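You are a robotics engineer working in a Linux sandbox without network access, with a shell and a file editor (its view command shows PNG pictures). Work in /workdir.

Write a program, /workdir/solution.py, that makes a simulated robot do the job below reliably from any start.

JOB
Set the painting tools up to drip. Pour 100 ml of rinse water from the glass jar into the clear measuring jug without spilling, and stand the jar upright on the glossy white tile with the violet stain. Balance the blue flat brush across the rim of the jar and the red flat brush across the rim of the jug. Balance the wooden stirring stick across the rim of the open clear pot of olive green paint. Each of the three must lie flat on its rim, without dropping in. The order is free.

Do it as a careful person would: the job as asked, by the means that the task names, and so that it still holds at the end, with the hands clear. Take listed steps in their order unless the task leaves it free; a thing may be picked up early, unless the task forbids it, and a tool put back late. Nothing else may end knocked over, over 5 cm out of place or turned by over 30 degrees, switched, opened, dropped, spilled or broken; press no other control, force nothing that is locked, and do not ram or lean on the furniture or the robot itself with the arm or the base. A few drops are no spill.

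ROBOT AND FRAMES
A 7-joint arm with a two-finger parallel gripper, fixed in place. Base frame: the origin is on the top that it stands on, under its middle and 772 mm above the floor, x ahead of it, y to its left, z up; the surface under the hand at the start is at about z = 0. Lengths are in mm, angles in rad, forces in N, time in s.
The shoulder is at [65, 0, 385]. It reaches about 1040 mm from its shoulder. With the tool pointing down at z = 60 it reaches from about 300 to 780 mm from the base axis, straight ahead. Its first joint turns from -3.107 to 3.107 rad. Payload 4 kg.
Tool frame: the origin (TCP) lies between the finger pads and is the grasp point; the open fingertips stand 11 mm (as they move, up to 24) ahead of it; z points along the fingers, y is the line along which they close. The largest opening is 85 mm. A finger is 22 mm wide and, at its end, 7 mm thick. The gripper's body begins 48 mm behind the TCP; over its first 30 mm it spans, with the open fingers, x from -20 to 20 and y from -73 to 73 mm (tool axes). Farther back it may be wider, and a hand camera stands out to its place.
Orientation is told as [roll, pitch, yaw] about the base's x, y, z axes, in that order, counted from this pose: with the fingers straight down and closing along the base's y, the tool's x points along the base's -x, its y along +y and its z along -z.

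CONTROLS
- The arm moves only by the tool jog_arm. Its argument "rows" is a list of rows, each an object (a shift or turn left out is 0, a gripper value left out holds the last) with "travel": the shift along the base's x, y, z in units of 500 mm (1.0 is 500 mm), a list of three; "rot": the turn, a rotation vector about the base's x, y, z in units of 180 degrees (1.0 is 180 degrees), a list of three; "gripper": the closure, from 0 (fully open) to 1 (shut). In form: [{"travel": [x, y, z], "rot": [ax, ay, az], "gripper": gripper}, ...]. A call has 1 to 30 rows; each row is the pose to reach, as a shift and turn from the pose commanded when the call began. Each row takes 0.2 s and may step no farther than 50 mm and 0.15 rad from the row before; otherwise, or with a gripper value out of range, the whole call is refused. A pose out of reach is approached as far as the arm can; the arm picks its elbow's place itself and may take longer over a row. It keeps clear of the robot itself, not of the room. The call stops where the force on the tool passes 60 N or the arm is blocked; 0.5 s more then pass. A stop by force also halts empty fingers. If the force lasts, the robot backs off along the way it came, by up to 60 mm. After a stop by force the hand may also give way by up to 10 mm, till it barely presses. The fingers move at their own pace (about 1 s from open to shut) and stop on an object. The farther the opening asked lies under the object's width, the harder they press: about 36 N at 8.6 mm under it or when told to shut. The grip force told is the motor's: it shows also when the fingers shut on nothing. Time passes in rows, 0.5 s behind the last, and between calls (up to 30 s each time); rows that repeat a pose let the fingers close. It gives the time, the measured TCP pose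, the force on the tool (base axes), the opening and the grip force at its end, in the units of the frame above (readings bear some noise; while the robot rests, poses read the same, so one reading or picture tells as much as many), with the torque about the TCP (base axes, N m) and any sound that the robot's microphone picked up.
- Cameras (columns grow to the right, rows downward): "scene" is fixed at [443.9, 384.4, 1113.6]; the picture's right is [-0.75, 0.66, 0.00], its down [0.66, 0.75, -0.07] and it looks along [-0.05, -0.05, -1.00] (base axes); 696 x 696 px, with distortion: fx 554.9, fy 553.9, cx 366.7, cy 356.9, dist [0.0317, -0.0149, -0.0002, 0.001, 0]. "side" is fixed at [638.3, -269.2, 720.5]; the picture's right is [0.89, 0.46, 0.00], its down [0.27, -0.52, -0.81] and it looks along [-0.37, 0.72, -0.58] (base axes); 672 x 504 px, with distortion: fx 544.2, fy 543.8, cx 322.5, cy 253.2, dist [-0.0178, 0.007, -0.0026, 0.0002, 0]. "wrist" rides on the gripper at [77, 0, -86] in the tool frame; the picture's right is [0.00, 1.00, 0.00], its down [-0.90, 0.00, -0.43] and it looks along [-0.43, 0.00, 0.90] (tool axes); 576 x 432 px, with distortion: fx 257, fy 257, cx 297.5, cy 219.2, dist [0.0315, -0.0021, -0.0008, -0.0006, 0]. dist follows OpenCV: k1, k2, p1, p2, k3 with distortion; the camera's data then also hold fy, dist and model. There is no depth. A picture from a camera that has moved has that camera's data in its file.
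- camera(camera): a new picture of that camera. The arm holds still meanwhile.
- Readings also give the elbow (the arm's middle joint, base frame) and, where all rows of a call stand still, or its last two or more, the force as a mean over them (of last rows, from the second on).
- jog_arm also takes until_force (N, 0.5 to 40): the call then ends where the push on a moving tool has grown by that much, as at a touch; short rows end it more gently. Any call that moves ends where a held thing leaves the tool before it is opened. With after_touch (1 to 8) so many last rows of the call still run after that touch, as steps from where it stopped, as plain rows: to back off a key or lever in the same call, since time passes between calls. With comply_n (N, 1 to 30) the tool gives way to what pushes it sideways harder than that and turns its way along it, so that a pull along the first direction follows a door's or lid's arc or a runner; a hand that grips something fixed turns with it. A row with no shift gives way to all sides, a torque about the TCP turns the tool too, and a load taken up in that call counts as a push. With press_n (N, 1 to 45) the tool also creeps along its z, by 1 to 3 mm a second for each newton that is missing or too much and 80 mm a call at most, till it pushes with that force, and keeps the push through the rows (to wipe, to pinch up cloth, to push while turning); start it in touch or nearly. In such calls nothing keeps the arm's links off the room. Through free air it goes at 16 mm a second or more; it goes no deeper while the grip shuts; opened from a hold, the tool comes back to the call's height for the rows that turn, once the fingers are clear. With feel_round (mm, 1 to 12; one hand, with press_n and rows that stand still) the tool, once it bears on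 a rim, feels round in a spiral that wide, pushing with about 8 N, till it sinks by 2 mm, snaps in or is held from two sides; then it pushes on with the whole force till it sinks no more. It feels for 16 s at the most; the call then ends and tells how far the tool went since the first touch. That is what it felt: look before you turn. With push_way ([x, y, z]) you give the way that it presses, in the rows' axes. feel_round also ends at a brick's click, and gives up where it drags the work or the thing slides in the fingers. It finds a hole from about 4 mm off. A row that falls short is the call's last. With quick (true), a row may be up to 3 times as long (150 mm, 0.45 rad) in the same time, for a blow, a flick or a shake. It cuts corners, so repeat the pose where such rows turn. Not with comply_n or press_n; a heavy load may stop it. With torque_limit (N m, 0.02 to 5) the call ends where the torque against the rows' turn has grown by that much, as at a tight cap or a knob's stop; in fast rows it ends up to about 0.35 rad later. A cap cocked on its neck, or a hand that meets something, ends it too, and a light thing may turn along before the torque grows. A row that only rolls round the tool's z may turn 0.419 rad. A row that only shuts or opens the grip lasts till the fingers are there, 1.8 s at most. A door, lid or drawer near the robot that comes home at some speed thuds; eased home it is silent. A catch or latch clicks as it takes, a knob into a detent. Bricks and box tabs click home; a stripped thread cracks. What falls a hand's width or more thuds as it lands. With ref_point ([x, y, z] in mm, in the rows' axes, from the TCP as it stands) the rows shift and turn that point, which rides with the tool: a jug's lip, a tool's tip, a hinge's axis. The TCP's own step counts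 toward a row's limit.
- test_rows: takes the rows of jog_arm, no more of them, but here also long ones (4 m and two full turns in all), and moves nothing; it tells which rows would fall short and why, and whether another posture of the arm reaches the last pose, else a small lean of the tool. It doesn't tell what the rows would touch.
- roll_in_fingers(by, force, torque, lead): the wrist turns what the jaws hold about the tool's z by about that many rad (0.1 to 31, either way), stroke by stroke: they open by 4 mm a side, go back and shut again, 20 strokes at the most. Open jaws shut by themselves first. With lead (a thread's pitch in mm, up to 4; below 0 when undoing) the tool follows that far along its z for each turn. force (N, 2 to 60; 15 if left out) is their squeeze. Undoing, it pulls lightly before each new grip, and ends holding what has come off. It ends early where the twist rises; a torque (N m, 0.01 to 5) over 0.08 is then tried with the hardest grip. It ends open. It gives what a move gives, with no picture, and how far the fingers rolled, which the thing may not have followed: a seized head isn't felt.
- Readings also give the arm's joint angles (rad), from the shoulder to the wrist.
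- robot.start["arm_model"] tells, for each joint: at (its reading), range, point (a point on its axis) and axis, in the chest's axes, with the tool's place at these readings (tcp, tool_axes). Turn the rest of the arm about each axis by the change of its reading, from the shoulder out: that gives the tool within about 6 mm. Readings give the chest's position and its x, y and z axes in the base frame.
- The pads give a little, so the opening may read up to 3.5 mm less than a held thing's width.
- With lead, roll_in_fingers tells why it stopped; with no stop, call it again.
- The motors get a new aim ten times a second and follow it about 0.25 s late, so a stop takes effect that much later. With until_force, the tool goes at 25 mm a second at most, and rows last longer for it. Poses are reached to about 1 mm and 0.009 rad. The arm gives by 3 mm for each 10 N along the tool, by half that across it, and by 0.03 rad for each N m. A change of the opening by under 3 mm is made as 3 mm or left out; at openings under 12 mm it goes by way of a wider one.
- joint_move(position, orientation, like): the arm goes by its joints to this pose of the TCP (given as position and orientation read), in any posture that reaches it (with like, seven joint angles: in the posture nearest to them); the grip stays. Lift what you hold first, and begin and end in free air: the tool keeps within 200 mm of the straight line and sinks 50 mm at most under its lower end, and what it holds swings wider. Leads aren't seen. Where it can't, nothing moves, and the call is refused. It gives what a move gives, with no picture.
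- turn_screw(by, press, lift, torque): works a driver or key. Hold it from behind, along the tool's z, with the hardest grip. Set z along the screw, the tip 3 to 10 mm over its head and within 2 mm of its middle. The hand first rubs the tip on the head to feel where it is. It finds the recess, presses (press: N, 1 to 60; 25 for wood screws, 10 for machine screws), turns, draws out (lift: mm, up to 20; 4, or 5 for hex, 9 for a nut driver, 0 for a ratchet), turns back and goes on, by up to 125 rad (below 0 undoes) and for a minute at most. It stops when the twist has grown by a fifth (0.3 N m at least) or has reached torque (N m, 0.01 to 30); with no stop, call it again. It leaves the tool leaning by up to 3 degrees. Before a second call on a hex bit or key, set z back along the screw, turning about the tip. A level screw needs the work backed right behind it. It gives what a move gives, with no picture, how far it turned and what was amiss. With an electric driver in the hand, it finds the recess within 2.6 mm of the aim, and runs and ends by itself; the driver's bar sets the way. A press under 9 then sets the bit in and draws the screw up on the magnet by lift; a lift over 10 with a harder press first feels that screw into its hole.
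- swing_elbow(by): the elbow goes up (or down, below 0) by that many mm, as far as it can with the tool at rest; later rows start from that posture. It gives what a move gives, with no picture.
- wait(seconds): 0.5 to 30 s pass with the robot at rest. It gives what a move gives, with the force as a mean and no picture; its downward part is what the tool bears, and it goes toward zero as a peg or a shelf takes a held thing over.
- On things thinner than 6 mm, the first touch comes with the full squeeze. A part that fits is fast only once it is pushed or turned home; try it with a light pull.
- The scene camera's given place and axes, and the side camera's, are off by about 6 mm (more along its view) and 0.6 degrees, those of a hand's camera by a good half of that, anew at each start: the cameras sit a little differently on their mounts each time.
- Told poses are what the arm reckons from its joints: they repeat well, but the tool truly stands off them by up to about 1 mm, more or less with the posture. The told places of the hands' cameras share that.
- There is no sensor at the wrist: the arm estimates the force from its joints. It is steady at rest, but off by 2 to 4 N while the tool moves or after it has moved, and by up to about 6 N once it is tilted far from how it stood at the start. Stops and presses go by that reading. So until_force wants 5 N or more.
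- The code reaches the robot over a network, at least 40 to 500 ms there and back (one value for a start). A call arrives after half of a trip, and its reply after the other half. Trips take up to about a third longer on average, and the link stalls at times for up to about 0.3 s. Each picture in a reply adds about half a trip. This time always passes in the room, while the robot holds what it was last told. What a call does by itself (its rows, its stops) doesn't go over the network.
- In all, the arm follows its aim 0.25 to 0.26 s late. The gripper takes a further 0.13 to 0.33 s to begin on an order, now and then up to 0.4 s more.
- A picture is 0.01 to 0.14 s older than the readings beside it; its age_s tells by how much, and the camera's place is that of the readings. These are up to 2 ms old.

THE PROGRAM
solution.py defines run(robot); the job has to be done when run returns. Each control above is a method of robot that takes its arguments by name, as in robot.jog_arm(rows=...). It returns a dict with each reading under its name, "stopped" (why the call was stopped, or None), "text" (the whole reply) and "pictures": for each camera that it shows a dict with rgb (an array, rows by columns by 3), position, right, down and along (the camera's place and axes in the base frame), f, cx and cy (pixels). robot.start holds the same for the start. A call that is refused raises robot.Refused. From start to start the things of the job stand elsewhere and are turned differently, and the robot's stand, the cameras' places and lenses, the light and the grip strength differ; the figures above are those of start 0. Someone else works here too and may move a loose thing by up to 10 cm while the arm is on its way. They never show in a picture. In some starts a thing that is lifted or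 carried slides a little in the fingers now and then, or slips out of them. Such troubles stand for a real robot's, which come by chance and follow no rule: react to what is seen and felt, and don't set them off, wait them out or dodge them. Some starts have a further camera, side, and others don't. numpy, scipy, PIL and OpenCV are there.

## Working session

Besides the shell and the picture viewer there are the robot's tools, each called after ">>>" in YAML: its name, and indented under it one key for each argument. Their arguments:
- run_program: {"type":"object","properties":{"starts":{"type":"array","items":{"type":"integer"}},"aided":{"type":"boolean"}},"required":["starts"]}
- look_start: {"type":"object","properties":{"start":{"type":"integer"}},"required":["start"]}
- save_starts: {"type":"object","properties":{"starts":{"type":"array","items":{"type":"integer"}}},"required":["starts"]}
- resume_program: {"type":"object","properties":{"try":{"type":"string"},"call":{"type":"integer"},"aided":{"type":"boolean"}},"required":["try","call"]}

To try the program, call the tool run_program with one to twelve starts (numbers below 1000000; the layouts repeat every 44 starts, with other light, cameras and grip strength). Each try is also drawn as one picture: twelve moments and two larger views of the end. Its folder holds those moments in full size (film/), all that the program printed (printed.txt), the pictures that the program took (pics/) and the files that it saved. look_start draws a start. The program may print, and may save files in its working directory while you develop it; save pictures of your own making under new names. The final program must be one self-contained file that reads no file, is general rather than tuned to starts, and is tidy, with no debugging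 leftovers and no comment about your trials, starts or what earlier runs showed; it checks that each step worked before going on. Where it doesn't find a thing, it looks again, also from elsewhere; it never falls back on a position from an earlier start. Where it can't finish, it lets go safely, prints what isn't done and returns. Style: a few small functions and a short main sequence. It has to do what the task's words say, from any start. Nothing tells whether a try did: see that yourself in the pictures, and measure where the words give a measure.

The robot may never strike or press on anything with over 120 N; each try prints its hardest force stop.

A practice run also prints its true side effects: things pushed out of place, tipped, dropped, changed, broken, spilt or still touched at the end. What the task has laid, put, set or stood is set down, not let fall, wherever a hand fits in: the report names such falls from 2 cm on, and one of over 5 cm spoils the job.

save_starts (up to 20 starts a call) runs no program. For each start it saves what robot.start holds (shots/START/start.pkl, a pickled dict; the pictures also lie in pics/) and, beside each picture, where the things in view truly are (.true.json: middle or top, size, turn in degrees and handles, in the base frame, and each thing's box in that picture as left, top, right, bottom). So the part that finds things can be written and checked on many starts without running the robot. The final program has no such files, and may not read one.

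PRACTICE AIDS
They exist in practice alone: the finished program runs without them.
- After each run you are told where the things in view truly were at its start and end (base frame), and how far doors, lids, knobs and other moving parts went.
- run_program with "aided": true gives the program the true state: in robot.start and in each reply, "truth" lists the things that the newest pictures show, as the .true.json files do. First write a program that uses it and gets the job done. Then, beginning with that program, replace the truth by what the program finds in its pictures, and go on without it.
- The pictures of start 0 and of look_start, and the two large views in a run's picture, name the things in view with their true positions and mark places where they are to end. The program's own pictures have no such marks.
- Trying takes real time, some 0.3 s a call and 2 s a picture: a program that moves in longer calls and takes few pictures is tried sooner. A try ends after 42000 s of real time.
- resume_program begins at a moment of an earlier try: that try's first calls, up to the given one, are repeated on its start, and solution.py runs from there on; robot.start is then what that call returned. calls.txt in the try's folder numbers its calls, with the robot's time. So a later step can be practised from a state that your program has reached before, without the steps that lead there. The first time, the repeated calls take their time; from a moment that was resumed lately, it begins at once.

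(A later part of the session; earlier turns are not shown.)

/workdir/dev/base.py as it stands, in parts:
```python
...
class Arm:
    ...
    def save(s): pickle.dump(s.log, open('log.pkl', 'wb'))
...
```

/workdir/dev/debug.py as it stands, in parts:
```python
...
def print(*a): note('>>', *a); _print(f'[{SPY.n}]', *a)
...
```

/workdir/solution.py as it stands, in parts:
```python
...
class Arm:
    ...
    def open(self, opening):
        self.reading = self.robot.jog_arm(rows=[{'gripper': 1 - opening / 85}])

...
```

>>> run_program:
  starts: [283,309,315,319,327,330,334,341,342,343,348,351]

```text
start 283: the program ran to its end; ended at 505 s after 314 calls; force stops 0; side effects: none; picture: runs/021_start283/film.png
truly, at the start (base frame, mm): rinse jar middle [541.0, 374.0, 50.0], turned 98.0 degrees; measuring jug middle [301.0, 102.0, 73.0], turned 23.0 degrees; mixing tile middle [690.0, 580.0, 4.0], turned 5.0 degrees; flat brush middle [499.0, 622.0, 8.0], turned -132.0 degrees; stirring stick middle [287.0, 544.0, 2.0], turned -27.0 degrees; pot of olive paint middle [447.0, 467.0, 27.0], turned 119.0 degrees; flat brush middle [456.0, 651.0, 8.0], turned -137.0 degrees
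truly, at the end (base frame, mm): rinse jar middle [692.0, 580.0, 58.0], turned 73.0 degrees; measuring jug middle [301.0, 102.0, 73.0], turned 23.0 degrees; mixing tile middle [690.0, 580.0, 4.0], turned 5.0 degrees; flat brush middle [701.0, 587.0, 115.0], turned -135.0 degrees; stirring stick middle [445.0, 465.0, 56.0], turned 0.0 degrees; pot of olive paint middle [447.0, 467.0, 27.0], turned 119.0 degrees; flat brush middle [280.0, 99.0, 152.0], turned -31.0 degrees; canvas middle [81.0, 272.0, 9.0], turned 47.0 degrees
truly, parts that move: speed dial turns from 0 (shut) to 120 (open) degrees: 0 at the start, 0 to 0 on the way, 0 at the end; pouring medium pump slides from 0 (shut) to 13 (open) mm: -0 at the start, -0 to -0 on the way, -0 at the end; spin painter lid turns from 0 (shut) to 98 (open) degrees: -0 at the start, -0 to -0 on the way, -0 at the end; spin platter turns from 0 (shut) to 360 (open) degrees: -0 at the start, -0 to -0 on the way, -0 at the end; heat switch turns from 8 (shut) to -8 (open) degrees: 8 at the start, 8 to 8 on the way, 8 at the end
poured 100 ml
done

start 309: the program ran to its end; ended at 537 s after 309 calls; force stops 0; side effects: none; picture: runs/021_start309/film.png
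truly, at the start (base frame, mm): rinse jar middle [406.0, 470.0, 50.0], turned -85.0 degrees; measuring jug middle [562.0, 804.0, 73.0], turned 86.0 degrees; mixing tile middle [95.0, 286.0, 4.0], turned -140.0 degrees; flat brush middle [314.0, 262.0, 8.0], turned 48.0 degrees; stirring stick middle [509.0, 354.0, 2.0], turned -45.0 degrees; pot of olive paint middle [322.0, 591.0, 27.0], turned 133.0 degrees; flat brush middle [357.0, 233.0, 8.0], turned 43.0 degrees; spin painter lid middle [541.0, 10.0, 165.0], turned to -0.0 degrees (shut 0.0, open 98.0); heat switch middle [284.0, -101.0, 279.0], turned to 8.0 degrees (shut 8.0, open -8.0); dial middle [301.0, -209.0, 388.0], turned to 0.0 degrees (shut 0.0, open 355.0); wind-up timer middle [301.0, -209.0, 357.0], turned -135.0 degrees; spin platter middle [541.0, 11.0, 91.0], turned to -0.0 degrees (shut 0.0, open 360.0); speed dial middle [339.0, 85.0, 81.0], turned to 0.0 degrees (shut 0.0, open 120.0); spin painter middle [519.0, 33.0, 80.0], turned -135.0 degrees; pouring medium pump middle [756.0, 194.0, 200.0], slid to -0.0 (shut 0.0, open 13.0); spin painter plug middle [704.0, -209.0, 158.0], turned -135.0 degrees
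truly, at the end (base frame, mm): rinse jar middle [95.0, 287.0, 58.0], turned 20.0 degrees; measuring jug middle [562.0, 804.0, 73.0], turned 86.0 degrees; mixing tile middle [95.0, 286.0, 4.0], turned -140.0 degrees; flat brush middle [81.0, 283.0, 115.0], turned 15.0 degrees; stirring stick middle [324.0, 592.0, 56.0], turned -60.0 degrees; pot of olive paint middle [322.0, 591.0, 27.0], turned 133.0 degrees; flat brush middle [566.0, 794.0, 152.0], turned -135.0 degrees; canvas middle [732.0, 612.0, 9.0], turned -133.0 degrees; canvas middle [604.0, 484.0, 9.0], turned -138.0 degrees
truly, parts that move: spin painter lid turns from 0 (shut) to 98 (open) degrees: -0 at the start, -0 to -0 on the way, -0 at the end; heat switch turns from 8 (shut) to -8 (open) degrees: 8 at the start, 8 to 8 on the way, 8 at the end; dial turns from 0 (shut) to 355 (open) degrees: 0 at the start, 0 to 0 on the way, 0 at the end; spin platter turns from 0 (shut) to 360 (open) degrees: -0 at the start, -0 to -0 on the way, -0 at the end; speed dial turns from 0 (shut) to 120 (open) degrees: 0 at the start, 0 to 0 on the way, 0 at the end; pouring medium pump slides from 0 (shut) to 13 (open) mm: -0 at the start, -0 to -0 on the way, -0 at the end; drying cabinet door turns from 0 (shut) to 115 (open) degrees: 0 at the start, 0 to 0 on the way, 0 at the end
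poured 101 ml
done

start 315: the program ran to its end; ended at 567 s after 311 calls; force stops 0; side effects: none; picture: runs/021_start315/film.png
truly, at the start (base frame, mm): rinse jar middle [416.0, 602.0, 50.0], turned 151.0 degrees; measuring jug middle [622.0, 680.0, 73.0], turned 30.0 degrees; mixing tile middle [146.0, 323.0, 4.0], turned -154.0 degrees; flat brush middle [314.0, 191.0, 8.0], turned 48.0 degrees; stirring stick middle [509.0, 283.0, 2.0], turned -45.0 degrees; pot of olive paint middle [375.0, 453.0, 27.0], turned -35.0 degrees; flat brush middle [357.0, 162.0, 8.0], turned 43.0 degrees
truly, at the end (base frame, mm): rinse jar middle [146.0, 324.0, 58.0], turned -118.0 degrees; measuring jug middle [622.0, 680.0, 73.0], turned 30.0 degrees; mixing tile middle [146.0, 323.0, 4.0], turned -154.0 degrees; flat brush middle [134.0, 321.0, 115.0], turned 15.0 degrees; stirring stick middle [376.0, 453.0, 56.0], turned -45.0 degrees; pot of olive paint middle [375.0, 453.0, 27.0], turned -34.0 degrees; flat brush middle [615.0, 678.0, 152.0], turned -149.0 degrees; canvas middle [732.0, 541.0, 9.0], turned -133.0 degrees; canvas middle [605.0, 414.0, 9.0], turned -138.0 degrees; pot of red paint middle [831.0, 442.0, 27.0], turned -143.0 degrees; pot of yellow paint middle [778.0, 375.0, 27.0], turned -143.0 degrees; pot of pink paint middle [714.0, 318.0, 27.0], turned -143.0 degrees
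truly, parts that move: heat switch turns from 8 (shut) to -8 (open) degrees: 8 at the start, 8 to 8 on the way, 8 at the end; speed dial turns from 0 (shut) to 120 (open) degrees: 0 at the start, 0 to 0 on the way, 0 at the end; spin painter lid turns from 0 (shut) to 98 (open) degrees: -0 at the start, -0 to -0 on the way, -0 at the end; pouring medium pump slides from 0 (shut) to 13 (open) mm: -0 at the start, -0 to -0 on the way, -0 at the end; spin platter turns from 0 (shut) to 360 (open) degrees: -0 at the start, -0 to -0 on the way, -0 at the end
poured 99 ml
done

start 319: the program ran to its end; ended at 465 s after 300 calls; force stops 0; side effects: none; picture: runs/021_start319/film.png
truly, at the start (base frame, mm): rinse jar middle [523.0, 297.0, 50.0], turned 148.0 degrees; measuring jug middle [393.0, 195.0, 73.0], turned -42.0 degrees; mixing tile middle [682.0, 531.0, 4.0], turned -117.0 degrees; flat brush middle [464.0, 587.0, 8.0], turned -132.0 degrees; stirring stick middle [298.0, 477.0, 2.0], turned -163.0 degrees; pot of olive paint middle [371.0, 402.0, 27.0], turned 115.0 degrees; flat brush middle [420.0, 616.0, 8.0], turned -137.0 degrees; pouring medium pump middle [21.0, 655.0, 200.0], slid to -0.0 (shut 0.0, open 13.0)
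truly, at the end (base frame, mm): rinse jar middle [685.0, 532.0, 58.0], turned 65.0 degrees; measuring jug middle [393.0, 195.0, 73.0], turned -42.0 degrees; mixing tile middle [682.0, 531.0, 4.0], turned -117.0 degrees; flat brush middle [692.0, 541.0, 115.0], turned -135.0 degrees; stirring stick middle [370.0, 400.0, 56.0], turned -150.0 degrees; pot of olive paint middle [371.0, 402.0, 27.0], turned 115.0 degrees; flat brush middle [385.0, 210.0, 151.0], turned -91.0 degrees; canvas middle [173.0, 364.0, 9.0], turned 42.0 degrees
truly, parts that move: pouring medium pump slides from 0 (shut) to 13 (open) mm: -0 at the start, -0 to -0 on the way, -0 at the end; speed dial turns from 0 (shut) to 120 (open) degrees: 0 at the start, 0 to 0 on the way, 0 at the end; spin painter lid turns from 0 (shut) to 98 (open) degrees: -0 at the start, -0 to -0 on the way, -0 at the end; spin platter turns from 0 (shut) to 360 (open) degrees: -0 at the start, -0 to -0 on the way, -0 at the end; heat switch turns from 8 (shut) to -8 (open) degrees: 8 at the start, 8 to 8 on the way, 8 at the end
poured 98 ml
done

start 327: the program ran to its end; ended at 465 s after 314 calls; force stops 0; side effects: none; picture: runs/021_start327/film.png
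truly, at the start (base frame, mm): rinse jar middle [541.0, 374.0, 50.0], turned 98.0 degrees; measuring jug middle [301.0, 102.0, 73.0], turned 23.0 degrees; mixing tile middle [690.0, 580.0, 4.0], turned 5.0 degrees; flat brush middle [499.0, 622.0, 8.0], turned -132.0 degrees; stirring stick middle [287.0, 544.0, 2.0], turned -27.0 degrees; pot of olive paint middle [447.0, 467.0, 27.0], turned 119.0 degrees; flat brush middle [456.0, 651.0, 8.0], turned -137.0 degrees
truly, at the end (base frame, mm): rinse jar middle [691.0, 582.0, 58.0], turned 74.0 degrees; measuring jug middle [301.0, 102.0, 73.0], turned 23.0 degrees; mixing tile middle [690.0, 580.0, 4.0], turned 5.0 degrees; flat brush middle [698.0, 591.0, 115.0], turned -135.0 degrees; stirring stick middle [446.0, 466.0, 56.0], turned 0.0 degrees; pot of olive paint middle [447.0, 467.0, 27.0], turned 119.0 degrees; flat brush middle [280.0, 99.0, 152.0], turned -30.0 degrees; canvas middle [81.0, 272.0, 9.0], turned 47.0 degrees; canvas middle [209.0, 399.0, 9.0], turned 42.0 degrees
truly, parts that move: speed dial turns from 0 (shut) to 120 (open) degrees: 0 at the start, 0 to 0 on the way, 0 at the end; pouring medium pump slides from 0 (shut) to 13 (open) mm: -0 at the start, -0 to -0 on the way, -0 at the end; spin painter lid turns from 0 (shut) to 98 (open) degrees: -0 at the start, -0 to -0 on the way, -0 at the end; spin platter turns from 0 (shut) to 360 (open) degrees: -0 at the start, -0 to -0 on the way, -0 at the end; heat switch turns from 8 (shut) to -8 (open) degrees: 8 at the start, 8 to 8 on the way, 8 at the end
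poured 103 ml
done

start 330: the program ran to its end; ended at 525 s after 305 calls; force stops 0; side effects: none; picture: runs/021_start330/film.png
truly, at the start (base frame, mm): rinse jar middle [614.0, 465.0, 50.0], turned -151.0 degrees; measuring jug middle [419.0, 283.0, 73.0], turned -146.0 degrees; mixing tile middle [815.0, 642.0, 4.0], turned 114.0 degrees; flat brush middle [499.0, 622.0, 8.0], turned -132.0 degrees; stirring stick middle [304.0, 530.0, 2.0], turned 135.0 degrees; pot of olive paint middle [409.0, 491.0, 27.0], turned 139.0 degrees; flat brush middle [456.0, 651.0, 8.0], turned -137.0 degrees
truly, at the end (base frame, mm): rinse jar middle [796.0, 622.0, 58.0], turned -134.0 degrees; measuring jug middle [419.0, 283.0, 73.0], turned -146.0 degrees; mixing tile middle [815.0, 642.0, 4.0], turned 114.0 degrees; flat brush middle [804.0, 631.0, 115.0], turned -132.0 degrees; stirring stick middle [411.0, 491.0, 56.0], turned 135.0 degrees; pot of olive paint middle [409.0, 490.0, 27.0], turned 139.0 degrees; flat brush middle [434.0, 298.0, 151.0], turned -105.0 degrees; canvas middle [209.0, 400.0, 9.0], turned 42.0 degrees; canvas middle [81.0, 272.0, 9.0], turned 47.0 degrees
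truly, parts that move: speed dial turns from 0 (shut) to 120 (open) degrees: 0 at the start, 0 to 0 on the way, 0 at the end; pouring medium pump slides from 0 (shut) to 13 (open) mm: -0 at the start, -0 to -0 on the way, -0 at the end; spin painter lid turns from 0 (shut) to 98 (open) degrees: -0 at the start, -0 to -0 on the way, -0 at the end; spin platter turns from 0 (shut) to 360 (open) degrees: -0 at the start, -0 to -0 on the way, -0 at the end; heat switch turns from 8 (shut) to -8 (open) degrees: 8 at the start, 8 to 8 on the way, 8 at the end
poured 100 ml
done

start 334: the program ran to its end; ended at 539 s after 303 calls; force stops 0; side effects: none; picture: runs/021_start334/film.png
truly, at the start (base frame, mm): rinse jar middle [299.0, -517.0, 50.0], turned -116.0 degrees; measuring jug middle [117.0, -244.0, 73.0], turned -58.0 degrees; mixing tile middle [501.0, -683.0, 4.0], turned -48.0 degrees; flat brush middle [622.0, -499.0, 8.0], turned 138.0 degrees; stirring stick middle [498.0, -336.0, 2.0], turned 34.0 degrees; pot of olive paint middle [475.0, -495.0, 27.0], turned -58.0 degrees; flat brush middle [651.0, -455.0, 8.0], turned 133.0 degrees; canvas middle [400.0, -208.0, 9.0], turned -48.0 degrees; pouring medium pump middle [690.0, -56.0, 200.0], slid to -0.0 (shut 0.0, open 13.0)
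truly, at the end (base frame, mm): rinse jar middle [503.0, -681.0, 58.0], turned -153.0 degrees; measuring jug middle [117.0, -244.0, 73.0], turned -58.0 degrees; mixing tile middle [501.0, -683.0, 4.0], turned -48.0 degrees; flat brush middle [509.0, -690.0, 115.0], turned 120.0 degrees; stirring stick middle [475.0, -494.0, 56.0], turned 30.0 degrees; pot of olive paint middle [475.0, -495.0, 27.0], turned -58.0 degrees; flat brush middle [116.0, -226.0, 152.0], turned -135.0 degrees; canvas middle [272.0, -81.0, 9.0], turned -43.0 degrees
truly, parts that move: pouring medium pump slides from 0 (shut) to 13 (open) mm: -0 at the start, -0 to -0 on the way, -0 at the end; speed dial turns from 0 (shut) to 120 (open) degrees: 0 at the start, 0 to 0 on the way, 0 at the end; spin painter lid turns from 0 (shut) to 98 (open) degrees: -0 at the start, -0 to -0 on the way, -0 at the end; spin platter turns from 0 (shut) to 360 (open) degrees: -0 at the start, -0 to -0 on the way, -0 at the end
poured 100 ml
done

start 341: the program ran to its end; ended at 484 s after 321 calls; force stops 0; side effects: none; picture: runs/021_start341/film.png
truly, at the start (base frame, mm): rinse jar middle [489.0, 399.0, 50.0], turned -49.0 degrees; measuring jug middle [395.0, 293.0, 73.0], turned -39.0 degrees; mixing tile middle [649.0, 587.0, 4.0], turned -45.0 degrees; flat brush middle [429.0, 622.0, 8.0], turned -132.0 degrees; stirring stick middle [233.0, 530.0, 2.0], turned 135.0 degrees; pot of olive paint middle [449.0, 493.0, 27.0], turned -131.0 degrees; flat brush middle [385.0, 651.0, 8.0], turned -137.0 degrees
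truly, at the end (base frame, mm): rinse jar middle [649.0, 587.0, 58.0], turned 42.0 degrees; measuring jug middle [395.0, 293.0, 73.0], turned -39.0 degrees; mixing tile middle [649.0, 587.0, 4.0], turned -45.0 degrees; flat brush middle [655.0, 593.0, 115.0], turned -135.0 degrees; stirring stick middle [450.0, 492.0, 56.0], turned 135.0 degrees; pot of olive paint middle [449.0, 493.0, 27.0], turned -131.0 degrees; flat brush middle [388.0, 306.0, 151.0], turned -120.0 degrees; canvas middle [138.0, 399.0, 9.0], turned 42.0 degrees; canvas middle [11.0, 272.0, 9.0], turned 47.0 degrees
truly, parts that move: speed dial turns from 0 (shut) to 120 (open) degrees: 0 at the start, 0 to 0 on the way, 0 at the end; pouring medium pump slides from 0 (shut) to 13 (open) mm: -0 at the start, -0 to -0 on the way, -0 at the end; spin painter lid turns from 0 (shut) to 98 (open) degrees: -0 at the start, -0 to -0 on the way, -0 at the end; spin platter turns from 0 (shut) to 360 (open) degrees: -0 at the start, -0 to -0 on the way, -0 at the end; heat switch turns from 8 (shut) to -8 (open) degrees: 8 at the start, 8 to 8 on the way, 8 at the end
poured 102 ml
done

start 342: the program ran to its end; ended at 625 s after 323 calls; force stops 0; side effects: none; picture: runs/021_start342/film.png
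truly, at the start (base frame, mm): rinse jar middle [552.0, 342.0, 50.0], turned 107.0 degrees; measuring jug middle [295.0, 248.0, 73.0], turned 53.0 degrees; mixing tile middle [810.0, 626.0, 4.0], turned 140.0 degrees; flat brush middle [499.0, 622.0, 8.0], turned -132.0 degrees; stirring stick middle [395.0, 350.0, 2.0], turned -47.0 degrees; pot of olive paint middle [403.0, 444.0, 27.0], turned -83.0 degrees; flat brush middle [456.0, 651.0, 8.0], turned -137.0 degrees
truly, at the end (base frame, mm): rinse jar middle [791.0, 612.0, 58.0], turned 67.0 degrees; measuring jug middle [295.0, 248.0, 73.0], turned 53.0 degrees; mixing tile middle [810.0, 626.0, 4.0], turned 140.0 degrees; flat brush middle [801.0, 619.0, 115.0], turned -136.0 degrees; stirring stick middle [403.0, 444.0, 56.0], turned -46.0 degrees; pot of olive paint middle [403.0, 444.0, 27.0], turned -83.0 degrees; flat brush middle [281.0, 241.0, 151.0], turned -46.0 degrees; canvas middle [209.0, 399.0, 9.0], turned 42.0 degrees; canvas middle [81.0, 272.0, 9.0], turned 47.0 degrees; pot of pink paint middle [99.0, 495.0, 27.0], turned 37.0 degrees; pot of yellow paint middle [35.0, 438.0, 27.0], turned 37.0 degrees; mixing cup middle [156.0, 559.0, 27.0], turned 45.0 degrees; pot of red paint middle [-18.0, 371.0, 27.0], turned 37.0 degrees; pot lid middle [-18.0, 513.0, 50.0], turned 45.0 degrees; mixing cup middle [205.0, 629.0, 27.0], turned 45.0 degrees
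truly, parts that move: speed dial turns from 0 (shut) to 120 (open) degrees: 0 at the start, 0 to 0 on the way, 0 at the end; pouring medium pump slides from 0 (shut) to 13 (open) mm: -0 at the start, -0 to -0 on the way, -0 at the end; spin painter lid turns from 0 (shut) to 98 (open) degrees: -0 at the start, -0 to -0 on the way, -0 at the end; spin platter turns from 0 (shut) to 360 (open) degrees: -0 at the start, -0 to -0 on the way, -0 at the end; heat switch turns from 8 (shut) to -8 (open) degrees: 8 at the start, 8 to 8 on the way, 8 at the end
poured 100 ml
done

start 343: the program ran to its end; ended at 602 s after 319 calls; force stops 0; side effects: none; picture: runs/021_start343/film.png
truly, at the start (base frame, mm): rinse jar middle [195.0, -380.0, 50.0], turned -44.0 degrees; measuring jug middle [225.0, -927.0, 73.0], turned 177.0 degrees; mixing tile middle [226.0, -176.0, 4.0], turned -170.0 degrees; flat brush middle [63.0, -407.0, 8.0], turned -87.0 degrees; stirring stick middle [-16.0, -622.0, 2.0], turned -163.0 degrees; pot of olive paint middle [309.0, -666.0, 27.0], turned 58.0 degrees; flat brush middle [12.0, -417.0, 8.0], turned -92.0 degrees
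truly, at the end (base frame, mm): rinse jar middle [225.0, -181.0, 58.0], turned 131.0 degrees; measuring jug middle [225.0, -927.0, 73.0], turned 177.0 degrees; mixing tile middle [226.0, -176.0, 4.0], turned -170.0 degrees; flat brush middle [241.0, -183.0, 115.0], turned -179.0 degrees; stirring stick middle [309.0, -665.0, 56.0], turned -105.0 degrees; pot of olive paint middle [309.0, -666.0, 27.0], turned 58.0 degrees; flat brush middle [237.0, -931.0, 151.0], turned 91.0 degrees; canvas middle [15.0, -770.0, 9.0], turned 87.0 degrees; canvas middle [15.0, -950.0, 9.0], turned 92.0 degrees
truly, parts that move: heat switch turns from 8 (shut) to -8 (open) degrees: 8 at the start, 8 to 8 on the way, 8 at the end; speed dial turns from 0 (shut) to 120 (open) degrees: 0 at the start, 0 to 0 on the way, 0 at the end; spin painter lid turns from 0 (shut) to 98 (open) degrees: -0 at the start, -0 to -0 on the way, -0 at the end; spin platter turns from 0 (shut) to 360 (open) degrees: -0 at the start, -0 to -0 on the way, 0 at the end; pouring medium pump slides from 0 (shut) to 13 (open) mm: -0 at the start, -0 to -0 on the way, -0 at the end; dial turns from 0 (shut) to 355 (open) degrees: 0 at the start, 0 to 0 on the way, 0 at the end; drying cabinet door turns from 0 (shut) to 115 (open) degrees: 0 at the start, 0 to 0 on the way, 0 at the end
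poured 104 ml
done

start 348: the program ran to its end; ended at 462 s after 309 calls; force stops 0; side effects: none; picture: runs/021_start348/film.png
truly, at the start (base frame, mm): rinse jar middle [399.0, 477.0, 50.0], turned 42.0 degrees; measuring jug middle [314.0, 242.0, 73.0], turned -84.0 degrees; mixing tile middle [571.0, 567.0, 4.0], turned 71.0 degrees; flat brush middle [429.0, 622.0, 8.0], turned -132.0 degrees; stirring stick middle [233.0, 530.0, 2.0], turned 135.0 degrees; pot of olive paint middle [489.0, 324.0, 27.0], turned 114.0 degrees; flat brush middle [385.0, 651.0, 8.0], turned -137.0 degrees; canvas middle [138.0, 399.0, 9.0], turned 42.0 degrees; pouring medium pump middle [-14.0, 690.0, 200.0], slid to -0.0 (shut 0.0, open 13.0); mixing cup middle [85.0, 559.0, 27.0], turned 45.0 degrees; pot of pink paint middle [28.0, 495.0, 27.0], turned 37.0 degrees; mixing cup middle [134.0, 629.0, 27.0], turned 45.0 degrees; pot of yellow paint middle [-35.0, 438.0, 27.0], turned 37.0 degrees
truly, at the end (base frame, mm): rinse jar middle [573.0, 569.0, 58.0], turned -9.0 degrees; measuring jug middle [314.0, 242.0, 73.0], turned -84.0 degrees; mixing tile middle [571.0, 567.0, 4.0], turned 71.0 degrees; flat brush middle [581.0, 575.0, 115.0], turned -134.0 degrees; stirring stick middle [492.0, 324.0, 56.0], turned 120.0 degrees; pot of olive paint middle [489.0, 324.0, 27.0], turned 114.0 degrees; flat brush middle [310.0, 263.0, 151.0], turned -60.0 degrees; canvas middle [138.0, 399.0, 9.0], turned 42.0 degrees; canvas middle [11.0, 272.0, 9.0], turned 47.0 degrees; pot of pink paint middle [28.0, 495.0, 27.0], turned 37.0 degrees; mixing cup middle [85.0, 559.0, 27.0], turned 45.0 degrees; pot of yellow paint middle [-35.0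, 438.0, 27.0], turned 37.0 degrees
truly, parts that move: pouring medium pump slides from 0 (shut) to 13 (open) mm: -0 at the start, -0 to -0 on the way, -0 at the end; speed dial turns from 0 (shut) to 120 (open) degrees: 0 at the start, 0 to 0 on the way, 0 at the end; spin painter lid turns from 0 (shut) to 98 (open) degrees: -0 at the start, -0 to -0 on the way, -0 at the end; spin platter turns from 0 (shut) to 360 (open) degrees: -0 at the start, -0 to -0 on the way, -0 at the end; heat switch turns from 8 (shut) to -8 (open) degrees: 8 at the start, 8 to 8 on the way, 8 at the end
poured 99 ml
done

start 351: the program ran to its end; ended at 544 s after 305 calls; force stops 0; side effects: none; picture: runs/021_start351/film.png
truly, at the start (base frame, mm): rinse jar middle [568.0, -70.0, 50.0], turned 152.0 degrees; measuring jug middle [372.0, -33.0, 73.0], turned -74.0 degrees; mixing tile middle [802.0, 7.0, 4.0], turned -86.0 degrees; flat brush middle [793.0, 137.0, 8.0], turned -177.0 degrees; stirring stick middle [627.0, 28.0, 2.0], turned 5.0 degrees; pot of olive paint middle [585.0, 134.0, 27.0], turned -125.0 degrees; flat brush middle [783.0, 188.0, 8.0], turned 178.0 degrees; canvas middle [430.0, 185.0, 9.0], turned -3.0 degrees; canvas middle [250.0, 185.0, 9.0], turned 2.0 degrees
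truly, at the end (base frame, mm): rinse jar middle [804.0, 8.0, 58.0], turned 116.0 degrees; measuring jug middle [372.0, -33.0, 73.0], turned -74.0 degrees; mixing tile middle [802.0, 7.0, 4.0], turned -86.0 degrees; flat brush middle [815.0, 11.0, 115.0], turned -180.0 degrees; stirring stick middle [583.0, 136.0, 56.0], turned 16.0 degrees; pot of olive paint middle [585.0, 134.0, 27.0], turned -125.0 degrees; flat brush middle [371.0, -14.0, 151.0], turned -120.0 degrees; canvas middle [430.0, 185.0, 9.0], turned -3.0 degrees; canvas middle [250.0, 185.0, 9.0], turned 2.0 degrees; pot of pink paint middle [420.0, 330.0, 27.0], turned -8.0 degrees; pot of yellow paint middle [335.0, 335.0, 27.0], turned -8.0 degrees; mixing cup middle [505.0, 335.0, 27.0], turned 0.0 degrees; pot of red paint middle [250.0, 325.0, 27.0], turned -8.0 degrees
truly, parts that move: pouring medium pump slides from 0 (shut) to 13 (open) mm: -0 at the start, -0 to -0 on the way, -0 at the end; speed dial turns from 0 (shut) to 120 (open) degrees: 0 at the start, 0 to 0 on the way, 0 at the end; spin painter lid turns from 0 (shut) to 98 (open) degrees: -0 at the start, -0 to -0 on the way, -0 at the end; spin platter turns from 0 (shut) to 360 (open) degrees: -0 at the start, -0 to -0 on the way, -0 at the end
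poured 103 ml
done
```

```bash
cd /workdir; cmp solution.py /tmp/final_2.py && echo same; for d in runs/0{16,17,18,19,20,21}_start*; do [ -f $d/pics/000_side.png ] || echo "no side: $d"; done; ls runs/021_start330/film; python - <<'EOF'
from PIL import Image
import glob
ds=sorted(glob.glob('/workdir/runs/021_start*'))
W=Image.new('RGB',(400*4,400*3))
for i,d in enumerate(ds):
    im=Image.open(d+'/film.png'); w,h=im.size
    W.paste(im.crop((120,600,520,1000)),(400*(i%4),400*(i//4)))
W.save('/tmp/m.png')
EOF
```

```text
same
00_0s.png
01_22s.png
02_42s.png
03_92s.png
04_129s.png
05_158s.png
06_198s.png
07_235s.png
08_295s.png
09_365s.png
10_432s.png
11_525s.png
```

View /workdir/runs/021_start330/film.png

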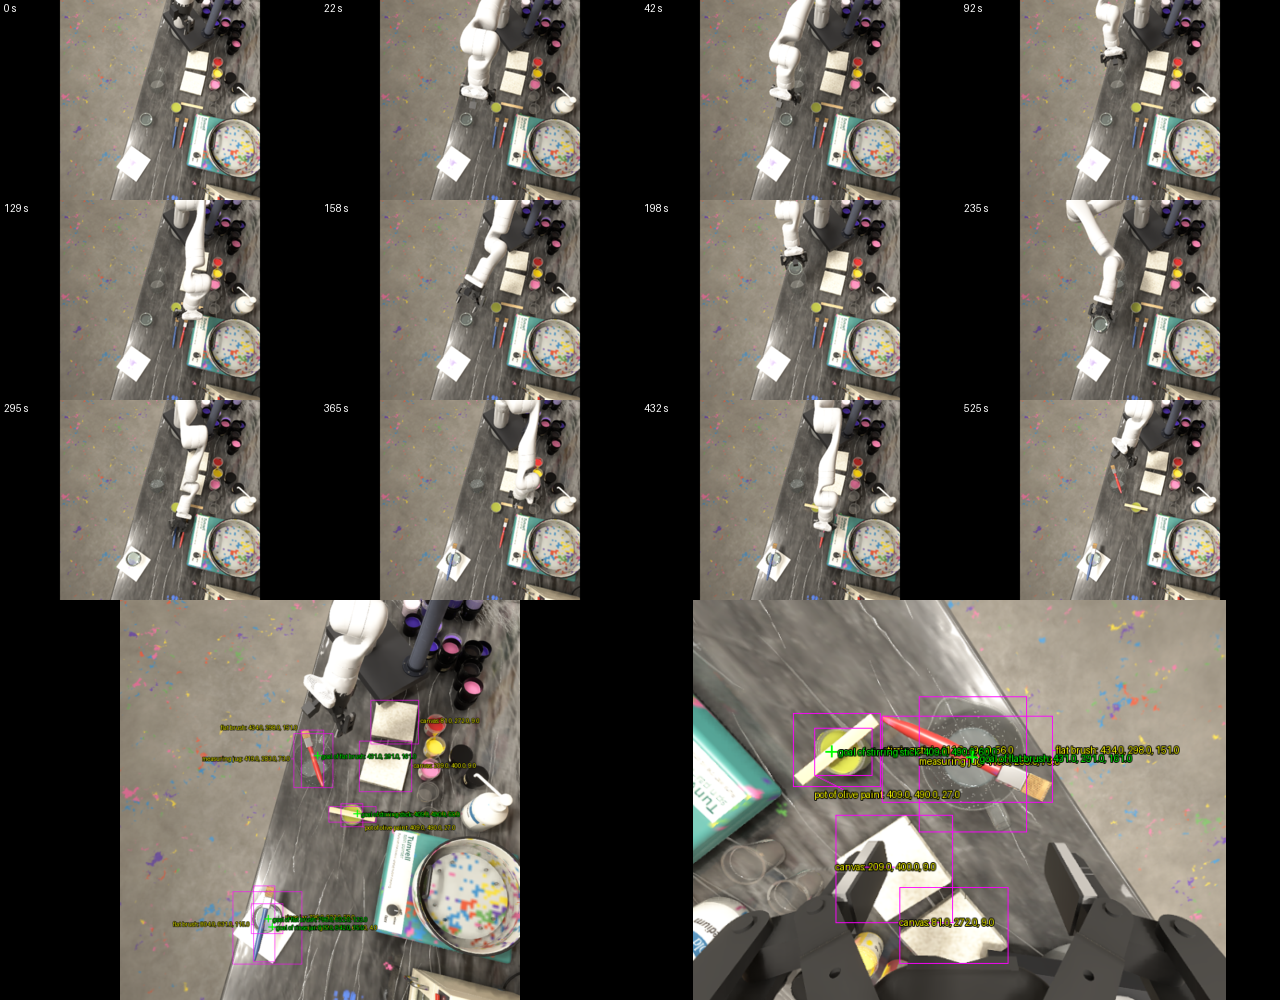

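View /tmp/m.png

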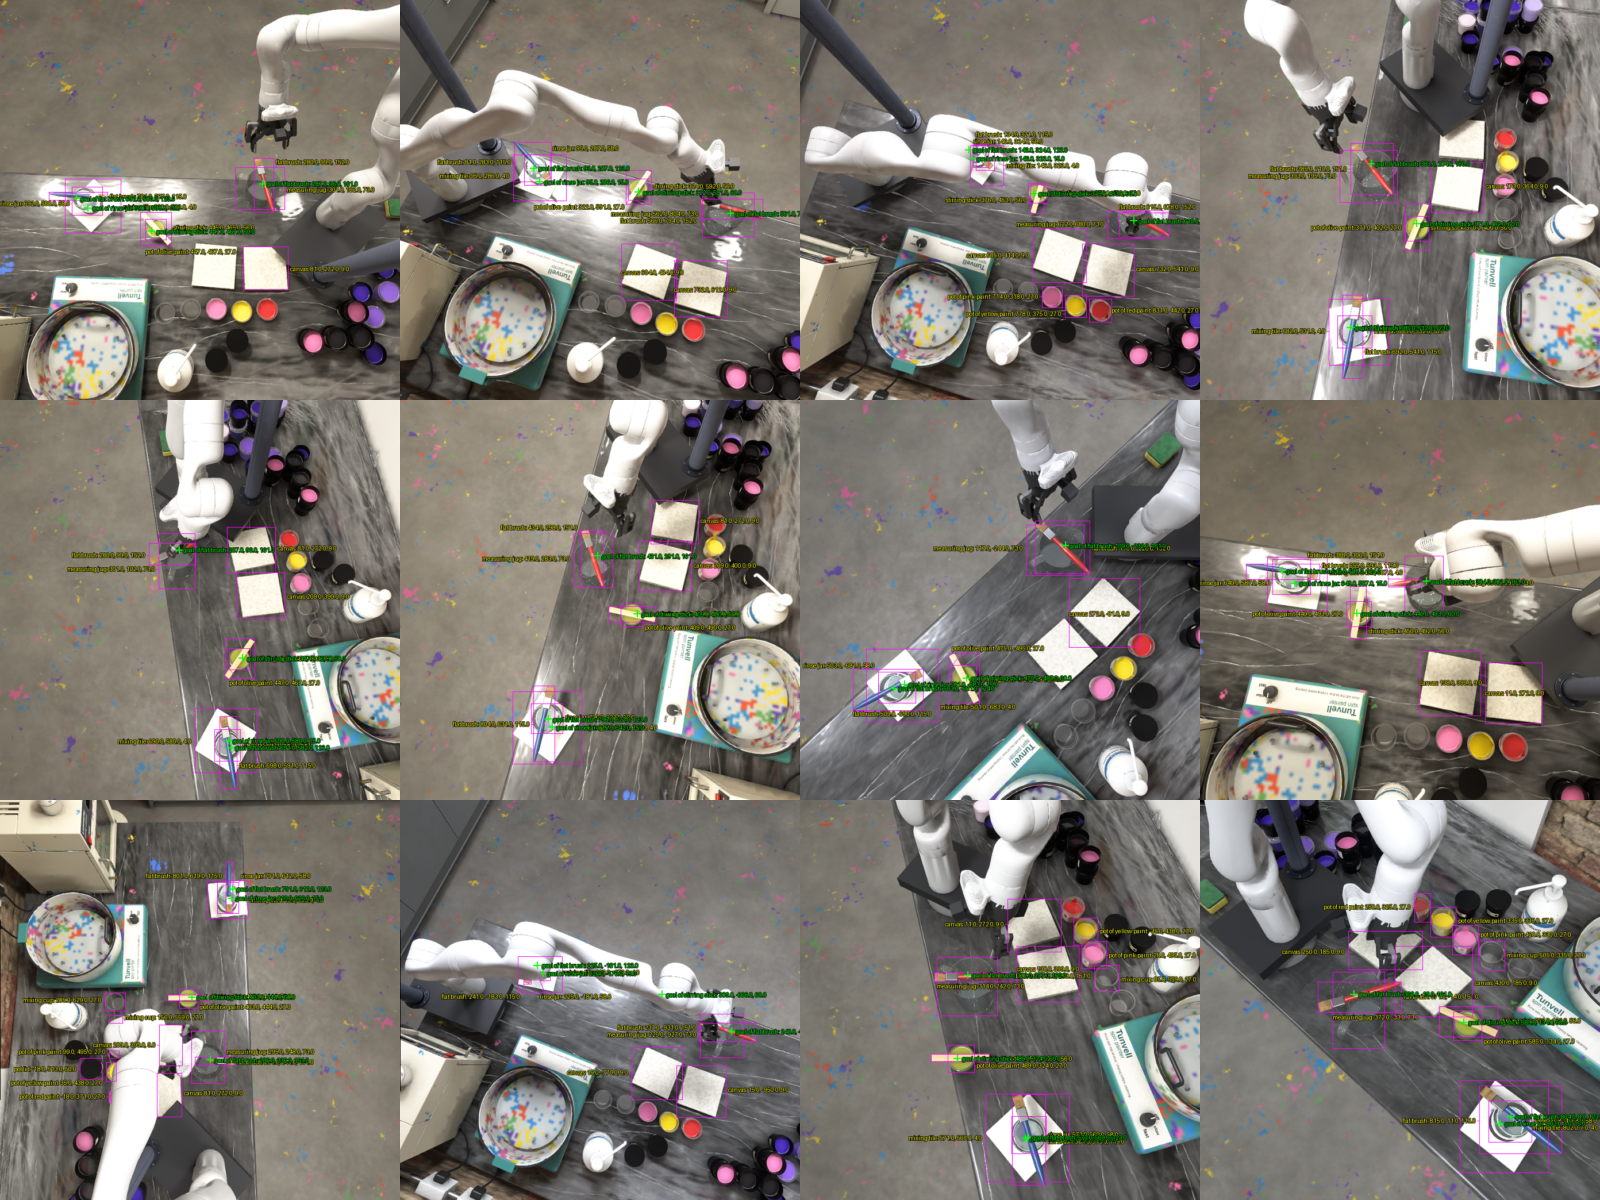

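```bash
cd /workdir; python -m pyflakes solution.py; grep -n "^import\|^from" solution.py; grep -c "truth\|pickle\|\.pkl\|\.json" solution.py; cat runs/021_start*/printed.txt | sort | uniq -c
```

```text
3:from contextlib import suppress
4:from dataclasses import dataclass
5:from itertools import cycle, islice, product
7:import cv2
8:import numpy as np
9:from scipy.ndimage import map_coordinates
10:from scipy.optimize import brentq, minimize
11:from scipy.spatial.transform import Rotation
0
     12 done
      4 poured 100 ml
      1 poured 101 ml
      1 poured 102 ml
      2 poured 103 ml
      1 poured 104 ml
      1 poured 98 ml
      2 poured 99 ml
python3.13: No module named pyflakes
```

```bash
cd /workdir; python - <<'EOF'
import ast, builtins, re
src=open('solution.py').read(); t=ast.parse(src)
loads={n.id for n in ast.walk(t) if isinstance(n,ast.Name) and isinstance(n.ctx,ast.Load)}|{n.attr for n in ast.walk(t) if isinstance(n,ast.Attribute)}
defs={n.name for n in ast.walk(t) if isinstance(n,(ast.FunctionDef,ast.ClassDef))}|{n.id for n in ast.walk(t) if isinstance(n,ast.Name) and isinstance(n.ctx,ast.Store)}|{(a.asname or a.name) for n in ast.walk(t) if isinstance(n,(ast.Import,ast.ImportFrom)) for a in n.names}
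args={a.arg for a in ast.walk(t) if isinstance(a,ast.arg)}|{h.name for h in ast.walk(t) if isinstance(h,ast.ExceptHandler)}
print('unused',sorted(defs-loads)); print('undefined',{n.id for n in ast.walk(t) if isinstance(n,ast.Name)}-defs-args-set(dir(builtins)))
EOF
cmp solution.py runs/021_start351/solution.py && echo "solution.py is the file that ran"
```

```text
unused ['_', '__init__', '__matmul__']
undefined set()
solution.py is the file that ran
```

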